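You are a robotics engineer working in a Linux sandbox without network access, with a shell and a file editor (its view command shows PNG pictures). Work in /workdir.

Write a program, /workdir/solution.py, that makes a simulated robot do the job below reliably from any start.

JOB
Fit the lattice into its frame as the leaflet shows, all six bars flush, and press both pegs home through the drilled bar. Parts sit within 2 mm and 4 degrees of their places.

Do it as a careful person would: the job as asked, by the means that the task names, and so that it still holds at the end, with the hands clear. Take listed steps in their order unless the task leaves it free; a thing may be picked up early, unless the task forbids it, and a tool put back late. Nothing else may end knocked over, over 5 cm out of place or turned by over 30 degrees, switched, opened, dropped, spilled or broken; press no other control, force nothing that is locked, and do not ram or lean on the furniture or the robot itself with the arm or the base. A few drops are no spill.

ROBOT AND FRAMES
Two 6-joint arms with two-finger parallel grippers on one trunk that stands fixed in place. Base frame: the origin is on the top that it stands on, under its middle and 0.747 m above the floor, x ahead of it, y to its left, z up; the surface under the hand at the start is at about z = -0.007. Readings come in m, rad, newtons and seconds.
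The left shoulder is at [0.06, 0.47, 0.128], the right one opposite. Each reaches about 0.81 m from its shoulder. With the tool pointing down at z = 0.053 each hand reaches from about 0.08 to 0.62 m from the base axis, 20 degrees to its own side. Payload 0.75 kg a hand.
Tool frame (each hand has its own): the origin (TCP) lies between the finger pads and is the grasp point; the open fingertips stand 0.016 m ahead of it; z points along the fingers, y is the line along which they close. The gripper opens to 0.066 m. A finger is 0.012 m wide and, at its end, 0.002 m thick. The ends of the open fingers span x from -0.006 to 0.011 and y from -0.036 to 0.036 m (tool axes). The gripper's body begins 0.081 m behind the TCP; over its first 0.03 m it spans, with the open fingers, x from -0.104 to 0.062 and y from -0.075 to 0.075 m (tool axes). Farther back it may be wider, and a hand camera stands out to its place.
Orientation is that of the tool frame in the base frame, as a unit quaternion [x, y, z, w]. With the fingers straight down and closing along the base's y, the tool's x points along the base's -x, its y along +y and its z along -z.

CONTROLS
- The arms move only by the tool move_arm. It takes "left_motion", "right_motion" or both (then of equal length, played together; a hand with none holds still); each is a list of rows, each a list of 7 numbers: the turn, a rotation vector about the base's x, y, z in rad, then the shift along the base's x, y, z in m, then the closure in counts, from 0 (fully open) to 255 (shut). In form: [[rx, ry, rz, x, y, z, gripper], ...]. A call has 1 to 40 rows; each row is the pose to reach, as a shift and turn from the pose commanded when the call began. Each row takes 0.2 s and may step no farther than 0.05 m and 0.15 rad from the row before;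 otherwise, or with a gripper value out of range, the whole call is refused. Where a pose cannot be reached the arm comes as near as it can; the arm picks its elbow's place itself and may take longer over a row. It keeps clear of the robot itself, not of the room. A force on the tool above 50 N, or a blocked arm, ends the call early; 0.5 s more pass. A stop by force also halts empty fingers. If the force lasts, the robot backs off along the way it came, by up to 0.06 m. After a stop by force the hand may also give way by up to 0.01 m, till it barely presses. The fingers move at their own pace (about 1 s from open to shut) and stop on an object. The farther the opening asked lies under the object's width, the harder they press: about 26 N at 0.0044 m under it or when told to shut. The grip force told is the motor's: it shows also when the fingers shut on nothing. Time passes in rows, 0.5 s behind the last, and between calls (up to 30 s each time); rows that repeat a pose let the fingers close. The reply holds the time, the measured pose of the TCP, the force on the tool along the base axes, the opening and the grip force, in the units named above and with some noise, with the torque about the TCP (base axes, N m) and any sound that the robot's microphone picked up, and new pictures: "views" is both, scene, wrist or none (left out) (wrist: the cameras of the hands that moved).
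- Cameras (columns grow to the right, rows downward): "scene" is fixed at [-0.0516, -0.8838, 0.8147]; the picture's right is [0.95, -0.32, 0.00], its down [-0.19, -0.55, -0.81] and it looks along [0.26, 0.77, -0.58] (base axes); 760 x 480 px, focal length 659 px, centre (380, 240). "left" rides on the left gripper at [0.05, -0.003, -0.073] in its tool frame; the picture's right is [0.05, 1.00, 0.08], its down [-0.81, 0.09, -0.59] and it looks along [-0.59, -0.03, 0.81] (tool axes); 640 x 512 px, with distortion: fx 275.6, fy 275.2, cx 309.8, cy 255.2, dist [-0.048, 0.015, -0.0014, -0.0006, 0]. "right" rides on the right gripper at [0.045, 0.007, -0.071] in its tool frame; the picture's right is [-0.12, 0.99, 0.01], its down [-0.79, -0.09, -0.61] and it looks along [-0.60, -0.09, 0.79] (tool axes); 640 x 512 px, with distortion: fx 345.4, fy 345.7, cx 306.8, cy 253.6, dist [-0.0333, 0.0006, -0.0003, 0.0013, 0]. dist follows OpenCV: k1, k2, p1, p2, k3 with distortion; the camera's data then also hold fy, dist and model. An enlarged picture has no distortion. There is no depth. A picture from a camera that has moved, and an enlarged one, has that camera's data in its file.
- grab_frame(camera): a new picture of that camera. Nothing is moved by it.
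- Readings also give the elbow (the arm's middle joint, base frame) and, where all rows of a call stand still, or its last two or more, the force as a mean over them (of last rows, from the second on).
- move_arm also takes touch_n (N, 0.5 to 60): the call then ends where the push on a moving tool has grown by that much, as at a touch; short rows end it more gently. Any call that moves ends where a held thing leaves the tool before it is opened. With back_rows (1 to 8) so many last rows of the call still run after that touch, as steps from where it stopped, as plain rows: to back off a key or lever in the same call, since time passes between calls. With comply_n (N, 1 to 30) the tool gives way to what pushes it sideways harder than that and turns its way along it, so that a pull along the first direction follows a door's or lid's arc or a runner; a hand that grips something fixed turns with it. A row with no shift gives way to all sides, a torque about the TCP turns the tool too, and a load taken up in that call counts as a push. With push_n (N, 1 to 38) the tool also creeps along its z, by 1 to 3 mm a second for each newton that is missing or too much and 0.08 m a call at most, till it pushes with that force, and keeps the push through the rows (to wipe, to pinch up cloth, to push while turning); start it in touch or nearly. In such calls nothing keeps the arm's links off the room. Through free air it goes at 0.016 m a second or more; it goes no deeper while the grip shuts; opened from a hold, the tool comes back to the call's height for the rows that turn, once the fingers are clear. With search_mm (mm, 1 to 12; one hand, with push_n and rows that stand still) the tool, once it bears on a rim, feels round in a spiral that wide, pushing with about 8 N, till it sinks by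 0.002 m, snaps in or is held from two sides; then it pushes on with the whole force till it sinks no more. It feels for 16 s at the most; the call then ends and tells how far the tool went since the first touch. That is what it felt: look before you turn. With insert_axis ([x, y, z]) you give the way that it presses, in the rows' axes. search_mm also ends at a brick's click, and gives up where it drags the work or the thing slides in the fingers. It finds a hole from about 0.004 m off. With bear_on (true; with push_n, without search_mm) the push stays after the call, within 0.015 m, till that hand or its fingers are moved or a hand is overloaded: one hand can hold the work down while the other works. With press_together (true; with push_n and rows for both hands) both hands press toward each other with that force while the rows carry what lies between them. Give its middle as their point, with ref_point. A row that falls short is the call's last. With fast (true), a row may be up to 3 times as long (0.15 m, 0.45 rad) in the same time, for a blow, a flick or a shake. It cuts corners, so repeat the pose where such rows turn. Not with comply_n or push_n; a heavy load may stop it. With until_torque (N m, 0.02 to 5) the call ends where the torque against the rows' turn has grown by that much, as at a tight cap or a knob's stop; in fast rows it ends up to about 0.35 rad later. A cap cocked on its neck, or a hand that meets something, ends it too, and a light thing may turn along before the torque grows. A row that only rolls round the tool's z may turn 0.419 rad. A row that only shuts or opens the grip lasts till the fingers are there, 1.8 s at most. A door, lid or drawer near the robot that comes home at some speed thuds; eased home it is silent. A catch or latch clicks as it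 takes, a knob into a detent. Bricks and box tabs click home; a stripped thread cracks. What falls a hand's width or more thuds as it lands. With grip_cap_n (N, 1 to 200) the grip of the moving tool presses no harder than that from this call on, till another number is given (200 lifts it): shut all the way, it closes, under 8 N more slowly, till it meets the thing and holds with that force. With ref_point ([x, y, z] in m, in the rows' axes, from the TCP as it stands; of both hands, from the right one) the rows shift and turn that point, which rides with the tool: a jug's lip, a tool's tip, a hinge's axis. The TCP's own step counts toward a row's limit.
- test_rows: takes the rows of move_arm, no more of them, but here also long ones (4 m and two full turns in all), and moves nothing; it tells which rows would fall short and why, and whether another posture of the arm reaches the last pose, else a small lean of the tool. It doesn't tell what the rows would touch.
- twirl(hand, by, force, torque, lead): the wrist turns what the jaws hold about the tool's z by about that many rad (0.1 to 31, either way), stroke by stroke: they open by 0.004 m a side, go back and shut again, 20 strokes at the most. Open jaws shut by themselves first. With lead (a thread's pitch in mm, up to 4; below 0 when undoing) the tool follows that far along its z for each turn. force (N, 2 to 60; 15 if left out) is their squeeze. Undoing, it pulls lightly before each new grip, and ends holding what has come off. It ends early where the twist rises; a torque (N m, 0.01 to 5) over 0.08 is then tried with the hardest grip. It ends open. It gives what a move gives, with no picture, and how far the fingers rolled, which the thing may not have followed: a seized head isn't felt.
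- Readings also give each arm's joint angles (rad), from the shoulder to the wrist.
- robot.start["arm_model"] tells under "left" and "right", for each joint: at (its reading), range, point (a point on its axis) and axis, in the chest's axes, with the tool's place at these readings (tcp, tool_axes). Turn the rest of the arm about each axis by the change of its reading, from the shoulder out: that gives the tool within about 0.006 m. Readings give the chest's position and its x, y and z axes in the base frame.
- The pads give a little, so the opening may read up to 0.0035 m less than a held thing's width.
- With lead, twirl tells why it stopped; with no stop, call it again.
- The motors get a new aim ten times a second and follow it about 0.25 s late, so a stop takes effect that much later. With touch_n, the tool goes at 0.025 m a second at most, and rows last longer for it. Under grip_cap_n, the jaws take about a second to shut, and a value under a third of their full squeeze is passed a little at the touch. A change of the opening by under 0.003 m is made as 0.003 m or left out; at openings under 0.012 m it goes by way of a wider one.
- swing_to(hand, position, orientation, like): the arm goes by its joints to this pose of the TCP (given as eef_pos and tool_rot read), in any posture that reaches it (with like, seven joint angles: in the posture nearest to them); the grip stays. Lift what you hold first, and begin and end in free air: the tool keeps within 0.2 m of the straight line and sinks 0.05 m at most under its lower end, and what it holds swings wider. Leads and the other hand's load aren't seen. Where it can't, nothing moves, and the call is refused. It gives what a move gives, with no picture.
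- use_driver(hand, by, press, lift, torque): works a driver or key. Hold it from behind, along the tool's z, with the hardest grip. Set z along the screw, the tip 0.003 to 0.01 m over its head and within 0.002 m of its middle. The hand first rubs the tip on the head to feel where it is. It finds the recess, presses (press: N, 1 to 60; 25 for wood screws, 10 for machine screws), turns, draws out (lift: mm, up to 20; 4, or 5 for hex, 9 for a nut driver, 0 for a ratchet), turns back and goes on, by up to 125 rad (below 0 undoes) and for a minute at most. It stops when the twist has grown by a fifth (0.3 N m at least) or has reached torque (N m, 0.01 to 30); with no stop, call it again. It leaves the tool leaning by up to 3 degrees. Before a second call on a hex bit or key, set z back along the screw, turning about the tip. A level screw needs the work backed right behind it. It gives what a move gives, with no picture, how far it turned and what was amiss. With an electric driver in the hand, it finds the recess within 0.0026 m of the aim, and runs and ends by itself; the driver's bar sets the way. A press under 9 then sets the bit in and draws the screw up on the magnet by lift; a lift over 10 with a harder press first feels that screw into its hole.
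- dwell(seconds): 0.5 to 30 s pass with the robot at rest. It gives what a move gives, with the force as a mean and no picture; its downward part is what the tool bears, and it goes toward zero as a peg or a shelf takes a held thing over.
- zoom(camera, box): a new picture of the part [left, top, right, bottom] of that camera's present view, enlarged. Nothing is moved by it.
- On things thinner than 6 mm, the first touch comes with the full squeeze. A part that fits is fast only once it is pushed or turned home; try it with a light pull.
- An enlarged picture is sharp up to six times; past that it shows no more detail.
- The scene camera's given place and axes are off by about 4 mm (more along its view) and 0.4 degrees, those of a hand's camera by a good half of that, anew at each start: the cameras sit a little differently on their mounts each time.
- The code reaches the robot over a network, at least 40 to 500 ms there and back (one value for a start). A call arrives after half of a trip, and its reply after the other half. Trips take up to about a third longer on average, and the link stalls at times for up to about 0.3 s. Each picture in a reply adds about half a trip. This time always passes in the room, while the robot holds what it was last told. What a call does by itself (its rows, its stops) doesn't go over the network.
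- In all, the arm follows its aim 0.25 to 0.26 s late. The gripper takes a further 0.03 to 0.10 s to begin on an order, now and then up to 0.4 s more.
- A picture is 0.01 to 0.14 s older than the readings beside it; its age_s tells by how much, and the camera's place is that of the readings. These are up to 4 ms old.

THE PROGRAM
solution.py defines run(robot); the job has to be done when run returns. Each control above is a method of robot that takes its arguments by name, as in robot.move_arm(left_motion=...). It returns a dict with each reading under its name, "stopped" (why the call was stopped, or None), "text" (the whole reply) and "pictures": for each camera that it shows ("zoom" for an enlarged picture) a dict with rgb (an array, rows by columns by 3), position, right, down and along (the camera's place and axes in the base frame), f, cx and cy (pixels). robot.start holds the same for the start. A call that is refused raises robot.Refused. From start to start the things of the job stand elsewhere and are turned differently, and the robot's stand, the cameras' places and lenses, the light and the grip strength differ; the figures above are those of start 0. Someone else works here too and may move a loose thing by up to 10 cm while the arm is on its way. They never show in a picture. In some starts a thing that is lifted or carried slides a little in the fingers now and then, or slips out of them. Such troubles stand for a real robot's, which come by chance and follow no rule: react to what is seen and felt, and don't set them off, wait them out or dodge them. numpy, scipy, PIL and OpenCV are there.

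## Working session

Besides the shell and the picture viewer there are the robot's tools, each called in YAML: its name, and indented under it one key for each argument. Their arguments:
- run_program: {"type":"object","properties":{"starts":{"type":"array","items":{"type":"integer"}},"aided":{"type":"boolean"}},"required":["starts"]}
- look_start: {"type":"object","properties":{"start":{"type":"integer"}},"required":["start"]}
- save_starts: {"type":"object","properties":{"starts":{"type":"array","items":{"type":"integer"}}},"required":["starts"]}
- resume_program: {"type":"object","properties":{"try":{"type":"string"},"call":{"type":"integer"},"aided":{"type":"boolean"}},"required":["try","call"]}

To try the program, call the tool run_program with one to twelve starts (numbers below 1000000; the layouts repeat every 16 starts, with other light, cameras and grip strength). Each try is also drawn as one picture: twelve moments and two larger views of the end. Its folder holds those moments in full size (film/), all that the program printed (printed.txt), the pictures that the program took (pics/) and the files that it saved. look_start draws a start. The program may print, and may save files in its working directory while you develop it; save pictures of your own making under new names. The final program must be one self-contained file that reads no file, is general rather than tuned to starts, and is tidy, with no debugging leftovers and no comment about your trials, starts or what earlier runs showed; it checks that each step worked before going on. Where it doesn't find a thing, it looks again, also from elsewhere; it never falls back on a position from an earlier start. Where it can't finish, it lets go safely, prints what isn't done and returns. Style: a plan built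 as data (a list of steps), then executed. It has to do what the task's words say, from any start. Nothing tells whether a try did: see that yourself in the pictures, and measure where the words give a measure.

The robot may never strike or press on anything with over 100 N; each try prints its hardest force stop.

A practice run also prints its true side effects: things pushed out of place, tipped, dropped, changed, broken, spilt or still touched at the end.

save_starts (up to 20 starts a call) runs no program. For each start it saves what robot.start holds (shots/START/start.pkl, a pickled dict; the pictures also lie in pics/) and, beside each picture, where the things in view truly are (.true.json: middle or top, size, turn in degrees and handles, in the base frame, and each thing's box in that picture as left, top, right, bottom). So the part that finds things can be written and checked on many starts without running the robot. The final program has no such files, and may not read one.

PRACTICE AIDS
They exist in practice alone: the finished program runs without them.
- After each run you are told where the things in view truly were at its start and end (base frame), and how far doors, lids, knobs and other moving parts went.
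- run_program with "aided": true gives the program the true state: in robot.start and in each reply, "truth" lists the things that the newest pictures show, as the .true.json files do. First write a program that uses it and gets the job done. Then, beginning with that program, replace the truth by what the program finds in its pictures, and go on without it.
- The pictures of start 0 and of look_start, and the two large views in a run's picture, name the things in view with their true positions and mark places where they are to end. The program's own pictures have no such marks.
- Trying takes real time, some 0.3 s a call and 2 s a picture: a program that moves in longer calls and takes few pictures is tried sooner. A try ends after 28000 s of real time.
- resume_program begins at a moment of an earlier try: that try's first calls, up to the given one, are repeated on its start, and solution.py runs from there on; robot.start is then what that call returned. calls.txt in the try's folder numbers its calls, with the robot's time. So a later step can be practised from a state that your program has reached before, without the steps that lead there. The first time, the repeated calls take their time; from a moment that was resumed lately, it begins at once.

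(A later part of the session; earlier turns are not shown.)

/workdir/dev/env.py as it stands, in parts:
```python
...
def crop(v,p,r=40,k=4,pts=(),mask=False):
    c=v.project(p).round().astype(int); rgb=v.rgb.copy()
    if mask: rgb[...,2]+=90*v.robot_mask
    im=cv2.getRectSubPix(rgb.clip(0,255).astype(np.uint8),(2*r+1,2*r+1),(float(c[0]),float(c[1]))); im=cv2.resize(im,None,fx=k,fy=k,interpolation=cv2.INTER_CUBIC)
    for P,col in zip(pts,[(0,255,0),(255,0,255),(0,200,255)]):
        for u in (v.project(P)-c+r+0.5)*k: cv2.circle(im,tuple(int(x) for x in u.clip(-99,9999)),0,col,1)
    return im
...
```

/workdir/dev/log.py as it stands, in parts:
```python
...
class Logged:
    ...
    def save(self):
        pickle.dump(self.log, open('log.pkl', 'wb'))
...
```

View /workdir/v/m.png

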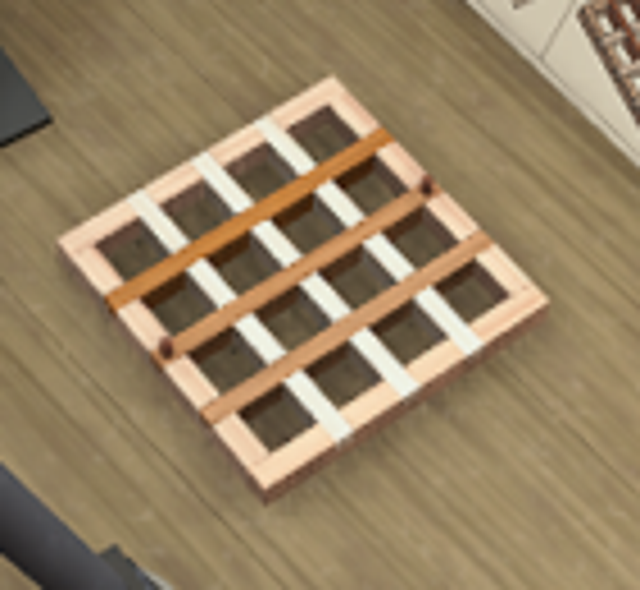

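run_program:
  starts: [195,196,197,198,199,310003,420004,530005,640006,750007,860008,970009]

```text
start 195: the program ran to its end; ended at 547 s after 208 calls; force stops 0; side effects: none; picture: runs/064_start195/film.png
truly, at the start (base frame, m): lattice frame middle [0.317, -0.006, 0.007], turned -77.0 degrees; pale lattice bar middle [0.28, -0.187, 0.007], turned -166.0 degrees; pale lattice bar middle [0.418, -0.249, 0.007], turned 13.0 degrees; pale lattice bar middle [0.298, 0.222, 0.007], turned -164.0 degrees; brown lattice bar middle [0.291, 0.157, 0.007], turned -162.0 degrees; drilled lattice bar middle [0.154, 0.241, 0.007], turned -174.0 degrees; brown lattice bar middle [0.46, -0.197, 0.007], turned 10.0 degrees; dark peg middle [0.298, 0.322, 0.023], turned 45.0 degrees; dark peg middle [0.337, 0.338, 0.023], turned 135.0 degrees; lattice leaflet middle [0.585, 0.108, 0.133], turned -79.0 degrees; peg block middle [0.317, 0.33, 0.005], turned 22.0 degrees; brass spacer middle [0.379, -0.327, 0.006], turned -83.0 degrees; brass spacer middle [0.445, -0.322, 0.006], turned -108.0 degrees
truly, at the end (base frame, m): lattice frame middle [0.315, -0.002, 0.007], turned -75.0 degrees; pale lattice bar middle [0.315, -0.002, 0.007], turned -165.0 degrees; pale lattice bar middle [0.33, -0.057, 0.007], turned 15.0 degrees; pale lattice bar middle [0.3, 0.053, 0.007], turned -165.0 degrees; brown lattice bar middle [0.37, 0.013, 0.007], turned 105.0 degrees; drilled lattice bar middle [0.315, -0.002, 0.007], turned 105.0 degrees; brown lattice bar middle [0.26, -0.016, 0.007], turned 105.0 degrees; dark peg middle [0.344, -0.113, 0.015], turned -16.0 degrees; dark peg middle [0.285, 0.109, 0.015], turned 106.0 degrees; brass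 spacer middle [0.379, -0.327, 0.006], turned -83.0 degrees; short rail blank middle [0.283, -0.619, 0.007], turned -88.0 degrees; red wedge middle [0.219, 0.654, 0.022], turned -87.0 degrees; brass spacer middle [0.445, -0.322, 0.006], turned -108.0 degrees; guide bar middle [0.582, -0.586, 0.003], turned -73.0 degrees
Trying to fit the drilled bar: the drilled bar is not where it was
All steps are done.

start 196: the program ran to its end; ended at 495 s after 181 calls; force stops 0; side effects: none; picture: runs/064_start196/film.png
truly, at the start (base frame, m): lattice frame middle [0.21, 0.007, 0.003], turned 98.0 degrees; pale lattice bar middle [0.281, -0.143, 0.003], turned -172.0 degrees; pale lattice bar middle [0.339, -0.278, 0.003], turned -155.0 degrees; pale lattice bar middle [0.195, 0.191, 0.003], turned 7.0 degrees; brown lattice bar middle [0.342, 0.328, 0.003], turned -170.0 degrees; drilled lattice bar middle [0.234, 0.231, 0.003], turned -170.0 degrees; brown lattice bar middle [0.311, -0.204, 0.003], turned 16.0 degrees; dark peg middle [0.1, 0.305, 0.018], turned -60.0 degrees; dark peg middle [0.139, 0.307, 0.018], turned -72.0 degrees; lattice leaflet middle [0.495, 0.089, 0.122], turned -80.0 degrees; brass spacer middle [0.373, -0.333, 0.003], turned -86.0 degrees; brass spacer middle [0.26, -0.388, 0.003], turned -108.0 degrees; peg block middle [0.12, 0.306, 0.002], turned 2.0 degrees
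truly, at the end (base frame, m): lattice frame middle [0.21, 0.015, 0.003], turned 98.0 degrees; pale lattice bar middle [0.21, 0.015, 0.003], turned -172.0 degrees; pale lattice bar middle [0.217, -0.037, 0.003], turned -172.0 degrees; pale lattice bar middle [0.202, 0.067, 0.003], turned 8.0 degrees; brown lattice bar middle [0.262, 0.022, 0.003], turned 98.0 degrees; drilled lattice bar middle [0.21, 0.015, 0.003], turned 98.0 degrees; brown lattice bar middle [0.158, 0.007, 0.003], turned 98.0 degrees; dark peg middle [0.194, 0.121, 0.01], turned -53.0 degrees; dark peg middle [0.225, -0.091, 0.01], turned -83.0 degrees; brass spacer middle [0.26, -0.388, 0.003], turned -108.0 degrees; short rail blank middle [0.218, -0.564, 0.004], turned -105.0 degrees; brass spacer middle [0.373, -0.333, 0.003], turned -86.0 degrees; peg block middle [0.12, 0.306, 0.002], turned 2.0 degrees; guide bar middle [0.508, -0.529, 0.0], turned -84.0 degrees; drill jig leaflet middle [0.637, -0.512, 0.122], turned -80.0 degrees; bush block middle [0.394, -0.781, 0.002], turned 10.0 degrees
All steps are done.

start 197: the program ran to its end; ended at 527 s after 199 calls; force stops 0; side effects: none; picture: runs/064_start197/film.png
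truly, at the start (base frame, m): lattice frame middle [0.325, -0.03, 0.009], turned -16.0 degrees; pale lattice bar middle [0.319, -0.359, 0.009], turned 177.0 degrees; pale lattice bar middle [0.33, 0.357, 0.009], turned -164.0 degrees; pale lattice bar middle [0.331, 0.179, 0.009], turned -6.0 degrees; brown lattice bar middle [0.338, -0.237, 0.009], turned -13.0 degrees; drilled lattice bar middle [0.273, -0.286, 0.009], turned 1.0 degrees; brown lattice bar middle [0.359, 0.137, 0.009], turned -5.0 degrees; dark peg middle [0.277, 0.271, 0.025], turned 60.0 degrees; dark peg middle [0.316, 0.278, 0.025], turned -94.0 degrees; peg block middle [0.296, 0.274, 0.008], turned 10.0 degrees; lattice leaflet middle [0.607, -0.022, 0.121], turned -97.0 degrees
truly, at the end (base frame, m): lattice frame middle [0.325, -0.034, 0.009], turned -16.0 degrees; pale lattice bar middle [0.376, -0.049, 0.009], turned -106.0 degrees; pale lattice bar middle [0.273, -0.02, 0.009], turned 74.0 degrees; pale lattice bar middle [0.325, -0.034, 0.009], turned -106.0 degrees; brown lattice bar middle [0.31, -0.086, 0.009], turned -16.0 degrees; drilled lattice bar middle [0.324, -0.034, 0.009], turned -16.0 degrees; brown lattice bar middle [0.339, 0.017, 0.009], turned -16.0 degrees; dark peg middle [0.22, -0.005, 0.016], turned 64.0 degrees; dark peg middle [0.429, -0.064, 0.017], turned -143.0 degrees; brass spacer middle [0.194, -0.404, 0.008], turned -113.0 degrees; brass spacer middle [0.36, -0.438, 0.008], turned -51.0 degrees; peg block middle [0.297, 0.275, 0.008], turned 10.0 degrees; dowel block middle [0.16, 0.625, 0.008], turned 21.0 degrees; short rail blank middle [0.172, -0.65, 0.009], turned -93.0 degrees; guide bar middle [0.376, -0.667, 0.006], turned -96.0 degrees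; drill jig leaflet middle [0.554, -0.681, 0.121], turned -95.0 degrees
All steps are done.

start 198: the program ran to its end; ended at 647 s after 227 calls; force stops 0; side effects: none; picture: runs/064_start198/film.png
truly, at the start (base frame, m): lattice frame middle [0.234, 0.168, 0.003], turned -176.0 degrees; pale lattice bar middle [0.318, 0.314, 0.003], turned 4.0 degrees; pale lattice bar middle [0.257, 0.59, 0.003], turned 20.0 degrees; pale lattice bar middle [0.277, -0.05, 0.003], turned 176.0 degrees; brown lattice bar middle [0.321, -0.124, 0.003], turned 8.0 degrees; drilled lattice bar middle [0.287, -0.183, 0.003], turned -180.0 degrees; brown lattice bar middle [0.349, 0.38, 0.003], turned 4.0 degrees; dark peg middle [0.298, 0.467, 0.018], turned 22.0 degrees; dark peg middle [0.335, 0.47, 0.018], turned 69.0 degrees; peg block middle [0.317, 0.469, 0.002], turned 5.0 degrees; lattice leaflet middle [0.568, 0.132, 0.128], turned -85.0 degrees; brass spacer middle [0.345, -0.266, 0.004], turned -131.0 degrees; brass spacer middle [0.411, -0.244, 0.004], turned -46.0 degrees; short rail blank middle [0.264, -0.393, 0.003], turned -90.0 degrees
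truly, at the end (base frame, m): lattice frame middle [0.231, 0.163, 0.003], turned -176.0 degrees; pale lattice bar middle [0.231, 0.163, 0.003], turned -86.0 degrees; pale lattice bar middle [0.281, 0.166, 0.003], turned -86.0 degrees; pale lattice bar middle [0.181, 0.16, 0.003], turned 94.0 degrees; brown lattice bar middle [0.234, 0.113, 0.003], turned 4.0 degrees; drilled lattice bar middle [0.231, 0.163, 0.003], turned -176.0 degrees; brown lattice bar middle [0.228, 0.213, 0.003], turned 4.0 degrees; dark peg middle [0.332, 0.17, 0.01], turned -29.0 degrees; dark peg middle [0.13, 0.157, 0.01], turned 44.0 degrees; peg block middle [0.315, 0.469, 0.002], turned 5.0 degrees; short rail blank middle [0.264, -0.393, 0.003], turned -90.0 degrees; brass spacer middle [0.345, -0.266, 0.004], turned -131.0 degrees; guide bar middle [0.48, -0.445, 0.001], turned -88.0 degrees; brass spacer middle [0.411, -0.244, 0.004], turned -46.0 degrees; bush block middle [0.408, -0.663, 0.003], turned 7.0 degrees; drill jig leaflet middle [0.659, -0.402, 0.128], turned -82.0 degrees
Trying to fit the first pale bar: the left arm stopped: stopped in row 9 (left hand): the held thing left the tool; the commanded pose is now the measured one
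All steps are done.

start 199: the program ran to its end; ended at 534 s after 211 calls; force stops 0; side effects: none; picture: runs/064_start199/film.png
truly, at the start (base frame, m): lattice frame middle [0.317, 0.042, 0.007], turned -82.0 degrees; pale lattice bar middle [0.356, 0.414, 0.007], turned 22.0 degrees; pale lattice bar middle [0.301, 0.257, 0.007], turned 6.0 degrees; pale lattice bar middle [0.295, -0.219, 0.007], turned -176.0 degrees; brown lattice bar middle [0.32, -0.118, 0.007], turned 5.0 degrees; drilled lattice bar middle [0.346, -0.176, 0.007], turned -3.0 degrees; brown lattice bar middle [0.297, 0.219, 0.007], turned -177.0 degrees; dark peg middle [0.145, 0.344, 0.024], turned -48.0 degrees; dark peg middle [0.187, 0.341, 0.024], turned 171.0 degrees; lattice leaflet middle [0.591, -0.001, 0.132], turned -86.0 degrees; peg block middle [0.166, 0.343, 0.006], turned -4.0 degrees; brass spacer middle [0.375, -0.306, 0.006], turned -113.0 degrees; brass spacer middle [0.285, -0.376, 0.006], turned -67.0 degrees; red wedge middle [0.256, 0.722, 0.021], turned -78.0 degrees; trial dowel middle [0.135, 0.656, 0.025], turned -82.0 degrees
truly, at the end (base frame, m): lattice frame middle [0.317, 0.037, 0.007], turned -81.0 degrees; pale lattice bar middle [0.308, 0.093, 0.007], turned 9.0 degrees; pale lattice bar middle [0.317, 0.037, 0.007], turned 9.0 degrees; pale lattice bar middle [0.326, -0.019, 0.007], turned -171.0 degrees; brown lattice bar middle [0.261, 0.028, 0.007], turned -81.0 degrees; drilled lattice bar middle [0.317, 0.037, 0.007], turned 99.0 degrees; brown lattice bar middle [0.374, 0.046, 0.007], turned 99.0 degrees; dark peg middle [0.299, 0.151, 0.015], turned -41.0 degrees; dark peg middle [0.335, -0.076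, 0.015], turned 160.0 degrees; brass spacer middle [0.285, -0.376, 0.006], turned -67.0 degrees; peg block middle [0.164, 0.344, 0.006], turned -4.0 degrees; short rail blank middle [0.262, -0.575, 0.006], turned -51.0 degrees; brass spacer middle [0.375, -0.306, 0.006], turned -113.0 degrees; trial dowel middle [0.135, 0.656, 0.025], turned -82.0 degrees; guide bar middle [0.507, -0.47, 0.003], turned -86.0 degrees; trial dowel middle [0.13, 0.695, 0.025], turned -82.0 degrees
Trying to fit the second brown bar: the brown bar is not where it was
All steps are done.

start 310003: the program ran to its end; ended at 506 s after 196 calls; force stops 0; side effects: none; picture: runs/064_start310003/film.png
truly, at the start (base frame, m): lattice frame middle [0.317, -0.006, 0.007], turned -77.0 degrees; pale lattice bar middle [0.28, -0.187, 0.007], turned -166.0 degrees; pale lattice bar middle [0.418, -0.249, 0.007], turned 13.0 degrees; pale lattice bar middle [0.298, 0.222, 0.007], turned -164.0 degrees; brown lattice bar middle [0.291, 0.157, 0.007], turned -162.0 degrees; drilled lattice bar middle [0.154, 0.241, 0.007], turned -174.0 degrees; brown lattice bar middle [0.46, -0.197, 0.007], turned 10.0 degrees; dark peg middle [0.298, 0.322, 0.023], turned 45.0 degrees; dark peg middle [0.337, 0.338, 0.023], turned 135.0 degrees; peg block middle [0.317, 0.33, 0.005], turned 22.0 degrees; brass spacer middle [0.379, -0.327, 0.006], turned -83.0 degrees; lattice leaflet middle [0.585, 0.108, 0.133], turned -79.0 degrees; brass spacer middle [0.445, -0.322, 0.006], turned -108.0 degrees
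truly, at the end (base frame, m): lattice frame middle [0.315, 0.002, 0.007], turned -77.0 degrees; pale lattice bar middle [0.315, 0.002, 0.007], turned -167.0 degrees; pale lattice bar middle [0.328, -0.054, 0.007], turned 13.0 degrees; pale lattice bar middle [0.302, 0.057, 0.007], turned -167.0 degrees; brown lattice bar middle [0.371, 0.014, 0.007], turned 103.0 degrees; drilled lattice bar middle [0.315, 0.002, 0.007], turned 103.0 degrees; brown lattice bar middle [0.26, -0.012, 0.007], turned 103.0 degrees; dark peg middle [0.341, -0.11, 0.015], turned -18.0 degrees; dark peg middle [0.288, 0.114, 0.015], turned 107.0 degrees; peg block middle [0.318, 0.331, 0.005], turned 23.0 degrees; brass spacer middle [0.379, -0.327, 0.006], turned -83.0 degrees; short rail blank middle [0.283, -0.619, 0.007], turned -88.0 degrees; brass spacer middle [0.445, -0.322, 0.006], turned -108.0 degrees; guide bar middle [0.582, -0.586, 0.003], turned -73.0 degrees
All steps are done.

start 420004: the program ran to its end; ended at 598 s after 215 calls; force stops 0; side effects: none; picture: runs/064_start420004/film.png
truly, at the start (base frame, m): lattice frame middle [0.21, 0.007, 0.003], turned 98.0 degrees; pale lattice bar middle [0.281, -0.143, 0.003], turned -172.0 degrees; pale lattice bar middle [0.34, -0.278, 0.003], turned -155.0 degrees; pale lattice bar middle [0.195, 0.191, 0.003], turned 7.0 degrees; brown lattice bar middle [0.342, 0.328, 0.003], turned -170.0 degrees; drilled lattice bar middle [0.234, 0.231, 0.003], turned -170.0 degrees; brown lattice bar middle [0.311, -0.204, 0.003], turned 16.0 degrees; lattice leaflet middle [0.495, 0.089, 0.122], turned -79.0 degrees; brass spacer middle [0.373, -0.333, 0.003], turned -86.0 degrees; peg block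 middle [0.12, 0.306, 0.002], turned 2.0 degrees; brass spacer middle [0.26, -0.388, 0.003], turned -108.0 degrees
truly, at the end (base frame, m): lattice frame middle [0.209, 0.006, 0.003], turned 100.0 degrees; pale lattice bar middle [0.209, 0.006, 0.003], turned -170.0 degrees; pale lattice bar middle [0.219, -0.046, 0.003], turned -170.0 degrees; pale lattice bar middle [0.2, 0.058, 0.003], turned 10.0 degrees; brown lattice bar middle [0.261, 0.015, 0.003], turned 100.0 degrees; drilled lattice bar middle [0.209, 0.006, 0.003], turned 100.0 degrees; brown lattice bar middle [0.157, -0.004, 0.003], turned 100.0 degrees; dark peg middle [0.189, 0.111, 0.011], turned -53.0 degrees; brass spacer middle [0.26, -0.388, 0.003], turned -108.0 degrees; short rail blank middle [0.218, -0.564, 0.004], turned -105.0 degrees; brass spacer middle [0.373, -0.333, 0.003], turned -86.0 degrees; peg block middle [0.119, 0.306, 0.002], turned 2.0 degrees; red wedge middle [0.153, 0.634, 0.02], turned -104.0 degrees; guide bar middle [0.508, -0.529, 0.0], turned -84.0 degrees; dowel block middle [0.002, 0.644, 0.002], turned -11.0 degrees; drill jig leaflet middle [0.637, -0.512, 0.122], turned -80.0 degrees
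Trying to fit the second pale bar: the pale bar is not where it was
All steps are done.

start 530005: the program ran to its end; ended at 677 s after 236 calls; force stops 0; side effects: none; picture: runs/064_start530005/film.png
truly, at the start (base frame, m): lattice frame middle [0.325, -0.03, 0.009], turned -16.0 degrees; pale lattice bar middle [0.319, -0.359, 0.009], turned 177.0 degrees; pale lattice bar middle [0.33, 0.357, 0.009], turned -164.0 degrees; pale lattice bar middle [0.331, 0.179, 0.009], turned -6.0 degrees; brown lattice bar middle [0.338, -0.237, 0.009], turned -13.0 degrees; drilled lattice bar middle [0.273, -0.286, 0.009], turned 1.0 degrees; brown lattice bar middle [0.359, 0.137, 0.009], turned -5.0 degrees; dark peg middle [0.277, 0.271, 0.025], turned 60.0 degrees; dark peg middle [0.316, 0.277, 0.025], turned -94.0 degrees; lattice leaflet middle [0.607, -0.022, 0.121], turned -97.0 degrees; peg block middle [0.297, 0.274, 0.008], turned 10.0 degrees; brass spacer middle [0.194, -0.404, 0.008], turned -113.0 degrees; brass spacer middle [0.36, -0.438, 0.008], turned -51.0 degrees; red wedge middle [0.289, 0.597, 0.027], turned -76.0 degrees
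truly, at the end (base frame, m): lattice frame middle [0.325, -0.04, 0.009], turned -15.0 degrees; pale lattice bar middle [0.376, -0.055, 0.009], turned -105.0 degrees; pale lattice bar middle [0.273, -0.026, 0.009], turned 75.0 degrees; pale lattice bar middle [0.325, -0.041, 0.009], turned -105.0 degrees; brown lattice bar middle [0.339, 0.011, 0.009], turned -15.0 degrees; drilled lattice bar middle [0.325, -0.041, 0.009], turned -15.0 degrees; brown lattice bar middle [0.31, -0.092, 0.009], turned 165.0 degrees; dark peg middle [0.22, -0.012, 0.017], turned 31.0 degrees; dark peg middle [0.429, -0.069, 0.017], turned -142.0 degrees; brass spacer middle [0.194, -0.404, 0.008], turned -113.0 degrees; brass spacer middle [0.36, -0.438, 0.008], turned -51.0 degrees; red wedge middle [0.289, 0.597, 0.027], turned -76.0 degrees; peg block middle [0.296, 0.276, 0.008], turned 10.0 degrees; dowel block middle [0.161, 0.625, 0.008], turned 21.0 degrees; short rail blank middle [0.172, -0.65, 0.009], turned -93.0 degrees; guide bar middle [0.376, -0.667, 0.006], turned -96.0 degrees
Trying to fit the first brown bar: the left arm stopped: stopped in row 4 (left hand): the held thing left the tool; the commanded pose is now the measured one
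Trying to fit the first brown bar: the left arm stopped: stopped in row 7 (left hand): the held thing left the tool; the commanded pose is now the measured one
All steps are done.

start 640006: the program ran to its end; ended at 591 s after 220 calls; force stops 0; side effects: none; picture: runs/064_start640006/film.png
truly, at the start (base frame, m): lattice frame middle [0.234, 0.168, 0.003], turned -176.0 degrees; pale lattice bar middle [0.319, 0.313, 0.003], turned 4.0 degrees; pale lattice bar middle [0.257, 0.59, 0.003], turned 20.0 degrees; pale lattice bar middle [0.277, -0.05, 0.003], turned 176.0 degrees; brown lattice bar middle [0.321, -0.124, 0.003], turned 8.0 degrees; drilled lattice bar middle [0.287, -0.183, 0.003], turned -180.0 degrees; brown lattice bar middle [0.349, 0.379, 0.003], turned 4.0 degrees; dark peg middle [0.298, 0.467, 0.018], turned 22.0 degrees; dark peg middle [0.335, 0.47, 0.018], turned 69.0 degrees; guide bar middle [0.48, -0.445, 0.001], turned -88.0 degrees; short rail blank middle [0.264, -0.393, 0.003], turned -90.0 degrees; bush block middle [0.408, -0.663, 0.003], turned 7.0 degrees; brass spacer middle [0.345, -0.267, 0.004], turned -131.0 degrees; drill jig leaflet middle [0.659, -0.402, 0.128], turned -82.0 degrees; brass spacer middle [0.41, -0.245, 0.004], turned -46.0 degrees; peg block middle [0.317, 0.469, 0.002], turned 4.0 degrees
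truly, at the end (base frame, m): lattice frame middle [0.233, 0.169, 0.003], turned -178.0 degrees; pale lattice bar middle [0.233, 0.169, 0.003], turned -88.0 degrees; pale lattice bar middle [0.283, 0.171, 0.003], turned -88.0 degrees; pale lattice bar middle [0.183, 0.168, 0.003], turned 92.0 degrees; brown lattice bar middle [0.235, 0.119, 0.003], turned 2.0 degrees; drilled lattice bar middle [0.233, 0.17, 0.003], turned -178.0 degrees; brown lattice bar middle [0.231, 0.219, 0.003], turned 2.0 degrees; dark peg middle [0.131, 0.166, 0.01], turned 22.0 degrees; short rail blank middle [0.264, -0.393, 0.003], turned -90.0 degrees; peg block middle [0.315, 0.467, 0.002], turned 2.0 degrees; brass spacer middle [0.345, -0.267, 0.004], turned -131.0 degrees; guide bar middle [0.48, -0.445, 0.001], turned -88.0 degrees; brass spacer middle [0.41, -0.245, 0.004], turned -46.0 degrees; bush block middle [0.408, -0.663, 0.003], turned 7.0 degrees; red wedge middle [0.18, 0.744, 0.018], turned -75.0 degrees; drill jig leaflet middle [0.659, -0.402, 0.128], turned -82.0 degrees
All steps are done.

start 750007: the program ran to its end; ended at 622 s after 215 calls; force stops 0; side effects: none; picture: runs/064_start750007/film.png
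truly, at the start (base frame, m): lattice frame middle [0.317, 0.042, 0.007], turned -82.0 degrees; pale lattice bar middle [0.356, 0.414, 0.007], turned 22.0 degrees; pale lattice bar middle [0.301, 0.257, 0.007], turned 6.0 degrees; pale lattice bar middle [0.295, -0.219, 0.007], turned -176.0 degrees; brown lattice bar middle [0.32, -0.118, 0.007], turned 5.0 degrees; drilled lattice bar middle [0.346, -0.176, 0.007], turned -3.0 degrees; brown lattice bar middle [0.297, 0.219, 0.007], turned -177.0 degrees; lattice leaflet middle [0.591, -0.001, 0.132], turned -86.0 degrees; peg block middle [0.166, 0.343, 0.006], turned -4.0 degrees; brass spacer middle [0.375, -0.306, 0.006], turned -113.0 degrees; brass spacer middle [0.285, -0.376, 0.006], turned -67.0 degrees
truly, at the end (base frame, m): lattice frame middle [0.317, 0.043, 0.007], turned -80.0 degrees; pale lattice bar middle [0.308, 0.099, 0.007], turned 10.0 degrees; pale lattice bar middle [0.317, 0.043, 0.007], turned 10.0 degrees; pale lattice bar middle [0.326, -0.013, 0.007], turned -170.0 degrees; brown lattice bar middle [0.261, 0.034, 0.007], turned 100.0 degrees; drilled lattice bar middle [0.317, 0.043, 0.007], turned 100.0 degrees; brown lattice bar middle [0.373, 0.052, 0.007], turned 100.0 degrees; dark peg middle [0.297, 0.156, 0.015], turned -37.0 degrees; brass spacer middle [0.285, -0.376, 0.006], turned -67.0 degrees; peg block middle [0.163, 0.344, 0.006], turned -5.0 degrees; short rail blank middle [0.262, -0.575, 0.006], turned -51.0 degrees; brass spacer middle [0.375, -0.306, 0.006], turned -113.0 degrees; guide bar middle [0.507, -0.47, 0.003], turned -86.0 degrees; red wedge middle [0.256, 0.722, 0.021], turned -78.0 degrees; dowel block middle [0.095, 0.67, 0.007], turned 8.0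 degrees; bush block middle [0.412, -0.768, 0.005], turned 7.0 degrees
Trying to fit the drilled bar: the right arm stopped: stopped in row 4 (right hand): the held thing left the tool; the commanded pose is now the measured one
All steps are done.

start 860008: the program ran to its end; ended at 541 s after 195 calls; force stops 0; side effects: none; picture: runs/064_start860008/film.png
truly, at the start (base frame, m): lattice frame middle [0.299, -0.107, 0.009], turned -107.0 degrees; pale lattice bar middle [0.331, 0.063, 0.009], turned -3.0 degrees; pale lattice bar middle [0.255, 0.251, 0.009], turned 149.0 degrees; pale lattice bar middle [0.354, -0.444, 0.009], turned 163.0 degrees; brown lattice bar middle [0.302, -0.303, 0.009], turned 167.0 degrees; drilled lattice bar middle [0.407, 0.112, 0.009], turned 175.0 degrees; brown lattice bar middle [0.249, -0.333, 0.009], turned -9.0 degrees; dark peg middle [0.454, 0.227, 0.025], turned 89.0 degrees; dark peg middle [0.494, 0.219, 0.025], turned 176.0 degrees; peg block middle [0.474, 0.223, 0.008], turned -12.0 degrees; lattice leaflet middle [0.584, -0.208, 0.128], turned -97.0 degrees; brass spacer middle [0.277, -0.512, 0.009], turned -142.0 degrees; brass spacer middle [0.224, -0.5, 0.009], turned -84.0 degrees
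truly, at the end (base frame, m): lattice frame middle [0.295, -0.101, 0.009], turned -109.0 degrees; pale lattice bar middle [0.295, -0.101, 0.009], turned -19.0 degrees; pale lattice bar middle [0.313, -0.049, 0.009], turned 161.0 degrees; pale lattice bar middle [0.277, -0.153, 0.009], turned 161.0 degrees; brown lattice bar middle [0.243, -0.083, 0.009], turned -109.0 degrees; drilled lattice bar middle [0.295, -0.101, 0.009], turned 71.0 degrees; brown lattice bar middle [0.347, -0.119, 0.009], turned 71.0 degrees; dark peg middle [0.331, 0.005, 0.017], turned 104.0 degrees; dark peg middle [0.258, -0.206, 0.017], turned 90.0 degrees; brass spacer middle [0.277, -0.512, 0.009], turned -142.0 degrees; brass spacer middle [0.224, -0.5, 0.009], turned -84.0 degrees; short rail blank middle [0.155, -0.643, 0.009], turned -108.0 degrees; guide bar middle [0.365, -0.724, 0.006], turned -89.0 degrees; peg block middle [0.474, 0.223, 0.008], turned -11.0 degrees; drill jig leaflet middle [0.519, -0.733, 0.128], turned -98.0 degrees; lattice leaflet middle [0.584, -0.208, 0.128], turned -97.0 degrees
All steps are done.

start 970009: the program ran to its end; ended at 488 s after 205 calls; force stops 0; side effects: none; picture: runs/064_start970009/film.png
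truly, at the start (base frame, m): lattice frame middle [0.301, 0.058, 0.005], turned -76.0 degrees; pale lattice bar middle [0.281, 0.204, 0.005], turned 10.0 degrees; pale lattice bar middle [0.372, -0.266, 0.005], turned -166.0 degrees; pale lattice bar middle [0.246, 0.307, 0.005], turned 7.0 degrees; brown lattice bar middle [0.257, -0.132, 0.005], turned 22.0 degrees; drilled lattice bar middle [0.325, 0.27, 0.005], turned -163.0 degrees; brown lattice bar middle [0.319, -0.189, 0.005], turned -162.0 degrees; dark peg middle [0.336, 0.433, 0.02], turned 35.0 degrees; dark peg middle [0.371, 0.45, 0.02], turned 148.0 degrees; lattice leaflet middle [0.554, 0.067, 0.124], turned -74.0 degrees; peg block middle [0.353, 0.442, 0.003], turned 26.0 degrees; brass spacer middle [0.3, -0.386, 0.005], turned -48.0 degrees; brass spacer middle [0.434, -0.349, 0.005], turned -39.0 degrees
truly, at the end (base frame, m): lattice frame middle [0.298, 0.05, 0.005], turned -76.0 degrees; pale lattice bar middle [0.298, 0.05, 0.005], turned 14.0 degrees; pale lattice bar middle [0.311, -0.001, 0.005], turned -166.0 degrees; pale lattice bar middle [0.285, 0.101, 0.005], turned 14.0 degrees; brown lattice bar middle [0.349, 0.063, 0.005], turned 104.0 degrees; drilled lattice bar middle [0.298, 0.05, 0.005], turned 104.0 degrees; brown lattice bar middle [0.247, 0.038, 0.005], turned -76.0 degrees; dark peg middle [0.323, -0.053, 0.012], turned -14.0 degrees; dark peg middle [0.272, 0.153, 0.012], turned 82.0 degrees; brass spacer middle [0.3, -0.386, 0.005], turned -48.0 degrees; peg block middle [0.352, 0.442, 0.003], turned 26.0 degrees; short rail blank middle [0.29, -0.546, 0.005], turned -73.0 degrees; brass spacer middle [0.434, -0.349, 0.005], turned -39.0 degrees; red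 wedge middle [0.119, 0.683, 0.02], turned -83.0 degrees; guide bar middle [0.532, -0.495, 0.001], turned -89.0 degrees; bush block middle [0.468, -0.75, 0.004], turned 12.0 degrees
All steps are done.
```

```bash
cd /workdir && cat > dev/ends.py <<'EOF'
import sys,glob
from PIL import Image,ImageDraw
runs=sys.argv[1:]; S=Image.new('RGB',(440*len(runs),700))
for i,r in enumerate(runs):
    im=Image.open(sorted(glob.glob(f'runs/{r}/film/*.png'))[-1]).convert('RGB'); w,h=im.size
    S.paste(im.crop((int(w*.40),int(h*.40),int(w*.80),int(h*.91))).resize((440,350),Image.BICUBIC),(440*i,0))
    f=sorted(glob.glob(f'runs/{r}/pics/*.png'),key=lambda f:int(f.split('/')[-1].split('_')[0]))[-1]
    S.paste(Image.open(f).convert('RGB').crop((80,0,520,350)),(440*i,350))
    ImageDraw.Draw(S).text((440*i+4,4),r,fill='yellow')
S.save('v/m.png')
EOF
python3 dev/ends.py 064_start420004 064_start640006 064_start750007; cat dev/lay.py; ls dev
```

```text
import json,glob,numpy as np,os
def layout(k):
    out=[]
    for s in range(k,200,16):
        for f in glob.glob(f'/workdir/shots/{s}/pics/*.true.json'):
            for t in json.load(open(f))['things']:
                if not any(o['name']==t['name'] and np.hypot(*np.subtract(o['centre'][:2],t['centre'][:2]))<0.004 for o in out): out.append(t)
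    return out
if __name__=='__main__':
    for k in range(16):
        T=layout(k); f=lambda t:'(%.2f %.2f %d)'%(*t['centre'][:2],(t['yaw']+90)%180-90)
        g=lambda n:[t for t in T if n in t['name']]
        print(k,'F',f(g('lattice frame')[0]),g('lattice frame')[0]['size'][0],' '.join(t['name'][0].upper()+f(t) for t in sorted(g('lattice bar'),key=lambda t:-t['centre'][1])),'pegs',f(g('peg block')[0]),'leaf',[f(t) for t in g('leaflet')])
    import collections
    d=collections.defaultdict(list)
    for k in range(16):
        for t in layout(k): d[t['name']].append(t['centre']+t['size'])
    for n,v in d.items(): v=np.array(v); print(n,len(v),v.min(0)[:2],v.max(0)[:2],np.median(v[:,3:],0))
an1.py
an10.py
an2.py
an3.py
an4.py
an5.py
an6.py
an7.py
an8.py
an9.py
arm.py
build.sh
cal1.py
cal2.py
cal3.py
cal4.py
calls.py
crops.py
drop.py
drop2.py
drop3.py
drop4.py
drop5.py
ed.py
elb.py
elb2.py
elb3.py
ends.py
env.py
exp1.py
exp2.py
exp3.py
exp4.py
exp5.py
exp6.py
exp7.py
expc.py
final.py
final_037.py
final_039.py
final_047.py
final_056.py
final_060.py
final_063.py
find.py
fr.pkl
fr.py
fr2.py
fr3.py
kin.py
lay.py
log.py
margins.py
miss.py
mont.py
pegdata.py
pegdrop.py
pegs.py
pegs2.py
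pegs3.py
pegtr.py
probe.py
rel.py
resume.py
resume2.py
seat.py
short.py
show.py
src_016
src_018
src_020
src_029
src_031
src_034
src_037
src_039
src_047
src_054
src_056
src_060
src_063
stock.out
stock.py
sum.py
t1.py
t10.py
t11.py
t12.py
t13.py
t14.py
t15.py
t16.py
t17.py
t18.py
t19.py
t2.py
t20.py
t21.py
t22.py
t23.py
t24.py
t25.py
t26.pkl
t26.py
t27.py
t28.pkl
t28.py
t29.py
t3.py
t30.py
t31.py
t32.py
t33.py
t34.py
t35.py
t36.pkl
t36.py
t37.py
t38.pkl
t38.py
t39.py
t4.py
t40.py
t41.py
t42.py
t43.py
t44.py
t45.py
t46.py
t47.py
t48.py
t49.py
t5.py
t50.py
t51.py
t6.py
t7.py
t8.py
t9.py
tr.py
truth.py
txt.py
util.py
vis.py
wrap.py
```

View /workdir/v/m.png

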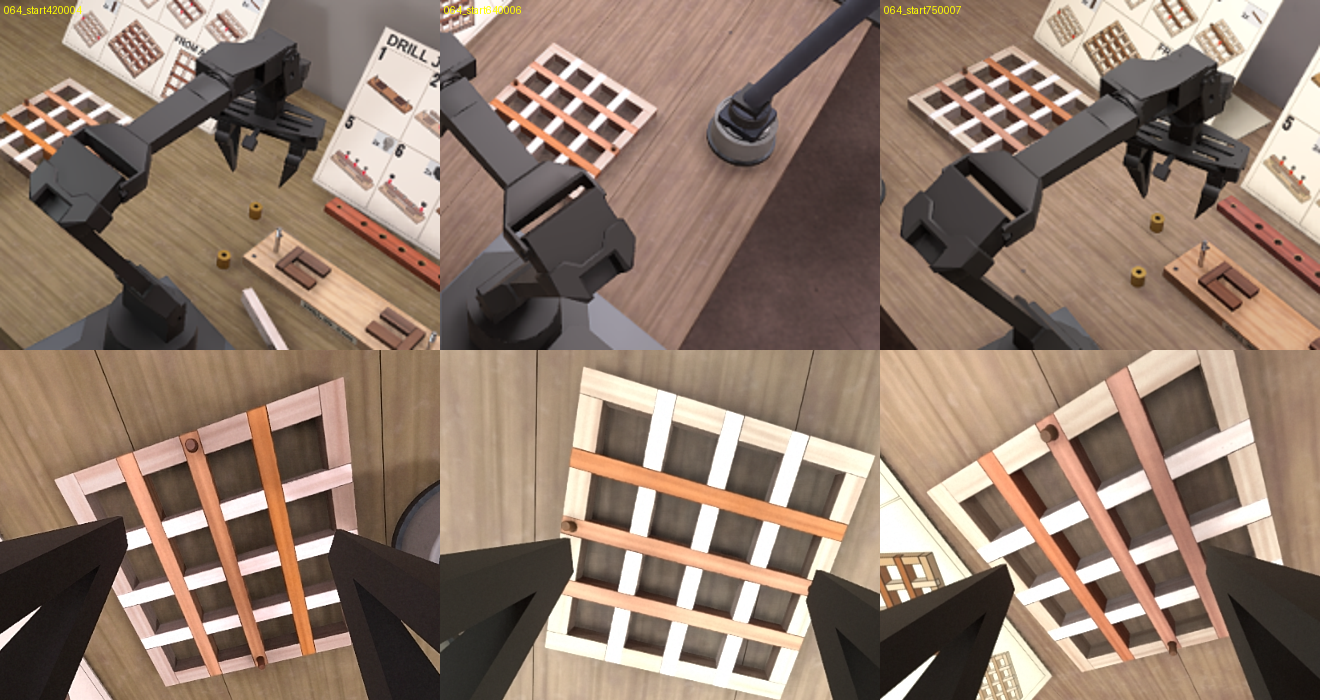

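```bash
cd /workdir && head -20 dev/margins.py; python3 dev/lay.py | head -16 | cut -c1-220
```

```text
import glob,re,sys,collections,numpy as np
D=collections.defaultdict(list)
for f in sorted(sum([glob.glob(f'runs/{a}/trace.txt') for a in sys.argv[1:]],[])):
    run=f.split('/')[1].replace('_start',':'); L=[l.split(' ',2) for l in open(f).read().splitlines()]; first=True; plan=''; nb=0
    for i,l in enumerate(L):
        if len(l)<3: continue
        k,tag,rest=l; at=f'{run}@{k}'; nxt=L[i+1][1] if i+1<len(L) else ''; bad='!' if nxt=='TROUBLE' else ''
        num=lambda s:[float(x) for x in re.findall(r'-?\d+\.?\d*',s)]
        if tag=='plan': plan=rest.split()[0]; nb=0
        if tag=='sightings': D['sight4'].append((sorted(num(rest))[-4],at)); D['sightfirst'].append((max(num(rest)[:3]),at))
        elif tag=='holes' and rest[0]=='[': a,b=num(rest); D['frameholes'].append((abs(a-b),at))
        elif tag=='holes': v=float(rest); D['drilled' if v>.45 else '-plain'].append((v if v>.45 else -v,at))
        elif tag in('bar','frame','CHECK','block','refound'): D[tag].append((num(rest)[0],at+bad)); nb+=tag=='block'
        elif tag=='held': D['held peg' if plan=='peg' else 'held bar'].append((num(rest)[0],at+bad))
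        elif tag=='peg' and (plan=='press' or nb==2): D['peg '+plan].append((num(rest)[0],at+bad))
        elif tag=='dark': D['-dark'].append((-float(rest),at))
        elif tag=='pressed': D['-rise'].append((-num(rest)[2],at+bad)); D['-force'].append((-num(rest)[5],at))
        elif tag=='candidate' and rest.startswith('block') and not L[i-1][2].startswith('block'):
            c=[num(x[2]) for x in L[i:i+3] if x[1]=='candidate']; s=sorted([(x[0]+max(x[-2:])/2,min(x[-2:])) for x in c])[::-1]
            if first: D['pegs seen'].append((s[0][1],at))
0 F (0.30 0.06 89) 0.226 B(0.28 0.52 -24) B(0.31 0.32 4) P(0.20 0.24 23) P(0.27 -0.10 -1) P(0.26 -0.15 -5) D(0.19 -0.22 2) pegs (0.21 0.37 -14) leaf ['(0.54 0.03 -87)', '(0.57 -0.53 -90)']
1 F (0.25 0.00 85) 0.244 D(0.44 0.41 9) P(0.28 0.24 10) P(0.29 0.16 1) B(0.23 -0.19 7) P(0.21 -0.25 9) B(0.29 -0.32 -11) pegs (0.40 0.34 13) leaf ['(0.57 -0.01 89)']
2 F (0.25 0.01 -72) 0.239 B(0.07 0.27 4) B(0.20 0.23 22) P(0.22 0.18 18) D(0.30 -0.13 14) P(0.31 -0.18 9) P(0.41 -0.25 5) pegs (0.23 0.36 6) leaf ['(0.55 0.05 -77)', '(0.68 -0.49 -76)']
3 F (0.32 -0.01 -77) 0.249 D(0.15 0.24 6) P(0.30 0.22 16) B(0.29 0.16 18) P(0.28 -0.19 14) B(0.46 -0.20 10) P(0.42 -0.25 13) pegs (0.32 0.33 22) leaf ['(0.58 0.11 -79)']
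4 F (0.21 0.01 -82) 0.231 B(0.34 0.33 10) D(0.23 0.23 10) P(0.20 0.19 7) P(0.28 -0.14 8) B(0.31 -0.20 16) P(0.34 -0.28 25) pegs (0.12 0.31 2) leaf ['(0.49 0.09 -80)']
5 F (0.33 -0.03 -16) 0.235 P(0.33 0.36 16) P(0.33 0.18 -6) B(0.36 0.14 -5) B(0.34 -0.24 -13) D(0.27 -0.29 1) P(0.32 -0.36 -3) pegs (0.30 0.27 10) leaf ['(0.61 -0.02 83)']
6 F (0.23 0.17 4) 0.219 P(0.26 0.59 20) B(0.35 0.38 4) P(0.32 0.31 4) P(0.28 -0.05 -4) B(0.32 -0.12 8) D(0.29 -0.18 0) pegs (0.32 0.47 4) leaf ['(0.66 -0.40 -82)']
7 F (0.32 0.04 -82) 0.248 P(0.36 0.41 22) P(0.30 0.26 6) B(0.30 0.22 3) B(0.32 -0.12 5) D(0.35 -0.18 -3) P(0.29 -0.22 4) pegs (0.17 0.34 -4) leaf ['(0.67 -0.51 -83)', '(0.59 -0.00 -86)']
8 F (0.30 -0.11 73) 0.241 P(0.26 0.25 -31) D(0.41 0.11 -5) P(0.33 0.06 -3) B(0.30 -0.30 -13) B(0.25 -0.33 -9) P(0.35 -0.44 -17) pegs (0.47 0.22 -12) leaf ['(0.58 -0.21 83)']
9 F (0.30 0.06 -76) 0.23 P(0.25 0.31 7) D(0.33 0.27 17) P(0.28 0.20 10) B(0.26 -0.13 22) B(0.32 -0.19 18) P(0.37 -0.27 14) pegs (0.35 0.44 26) leaf ['(0.55 0.07 -74)']
10 F (0.32 -0.02 -82) 0.253 P(0.37 0.43 -9) P(0.36 0.27 10) B(0.37 0.20 28) D(0.39 -0.20 -9) B(0.29 -0.26 3) P(0.32 -0.31 2) pegs (0.42 0.33 1) leaf ['(0.62 0.00 -87)']
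11 F (0.26 0.03 -74) 0.242 B(0.29 0.35 17) D(0.19 0.25 11) P(0.26 0.20 13) B(0.20 -0.15 12) P(0.28 -0.21 8) P(0.39 -0.24 3) pegs (0.09 0.30 -13) leaf ['(0.56 0.08 -85)']
12 F (0.25 0.00 -87) 0.24 P(0.18 0.27 7) D(0.26 0.23 16) B(0.28 0.15 -2) P(0.33 -0.19 7) B(0.35 -0.23 13) P(0.51 -0.28 16) pegs (0.25 0.35 -19) leaf ['(0.56 0.05 -81)']
13 F (0.34 -0.08 82) 0.238 P(0.37 0.17 -2) P(0.35 0.13 -2) B(0.34 0.08 -5) P(0.38 -0.26 -2) B(0.23 -0.31 3) D(0.28 -0.39 -13) pegs (0.32 0.24 -33) leaf ['(0.63 -0.14 84)']
14 F (0.20 0.00 6) 0.247 B(0.28 0.30 12) P(0.33 0.24 11) P(0.31 0.18 1) D(0.34 -0.15 7) B(0.20 -0.22 14) P(0.29 -0.29 18) pegs (0.29 0.38 -4) leaf ['(0.65 -0.54 -84)', '(0.59 0.04 -85)']
15 F (0.22 0.02 -85) 0.248 P(0.43 0.41 -9) P(0.23 0.23 11) P(0.28 0.18 1) D(0.31 -0.15 -8) B(0.30 -0.23 9) B(0.34 -0.30 -6) pegs (0.37 0.32 40) leaf ['(0.56 0.04 -85)']
```

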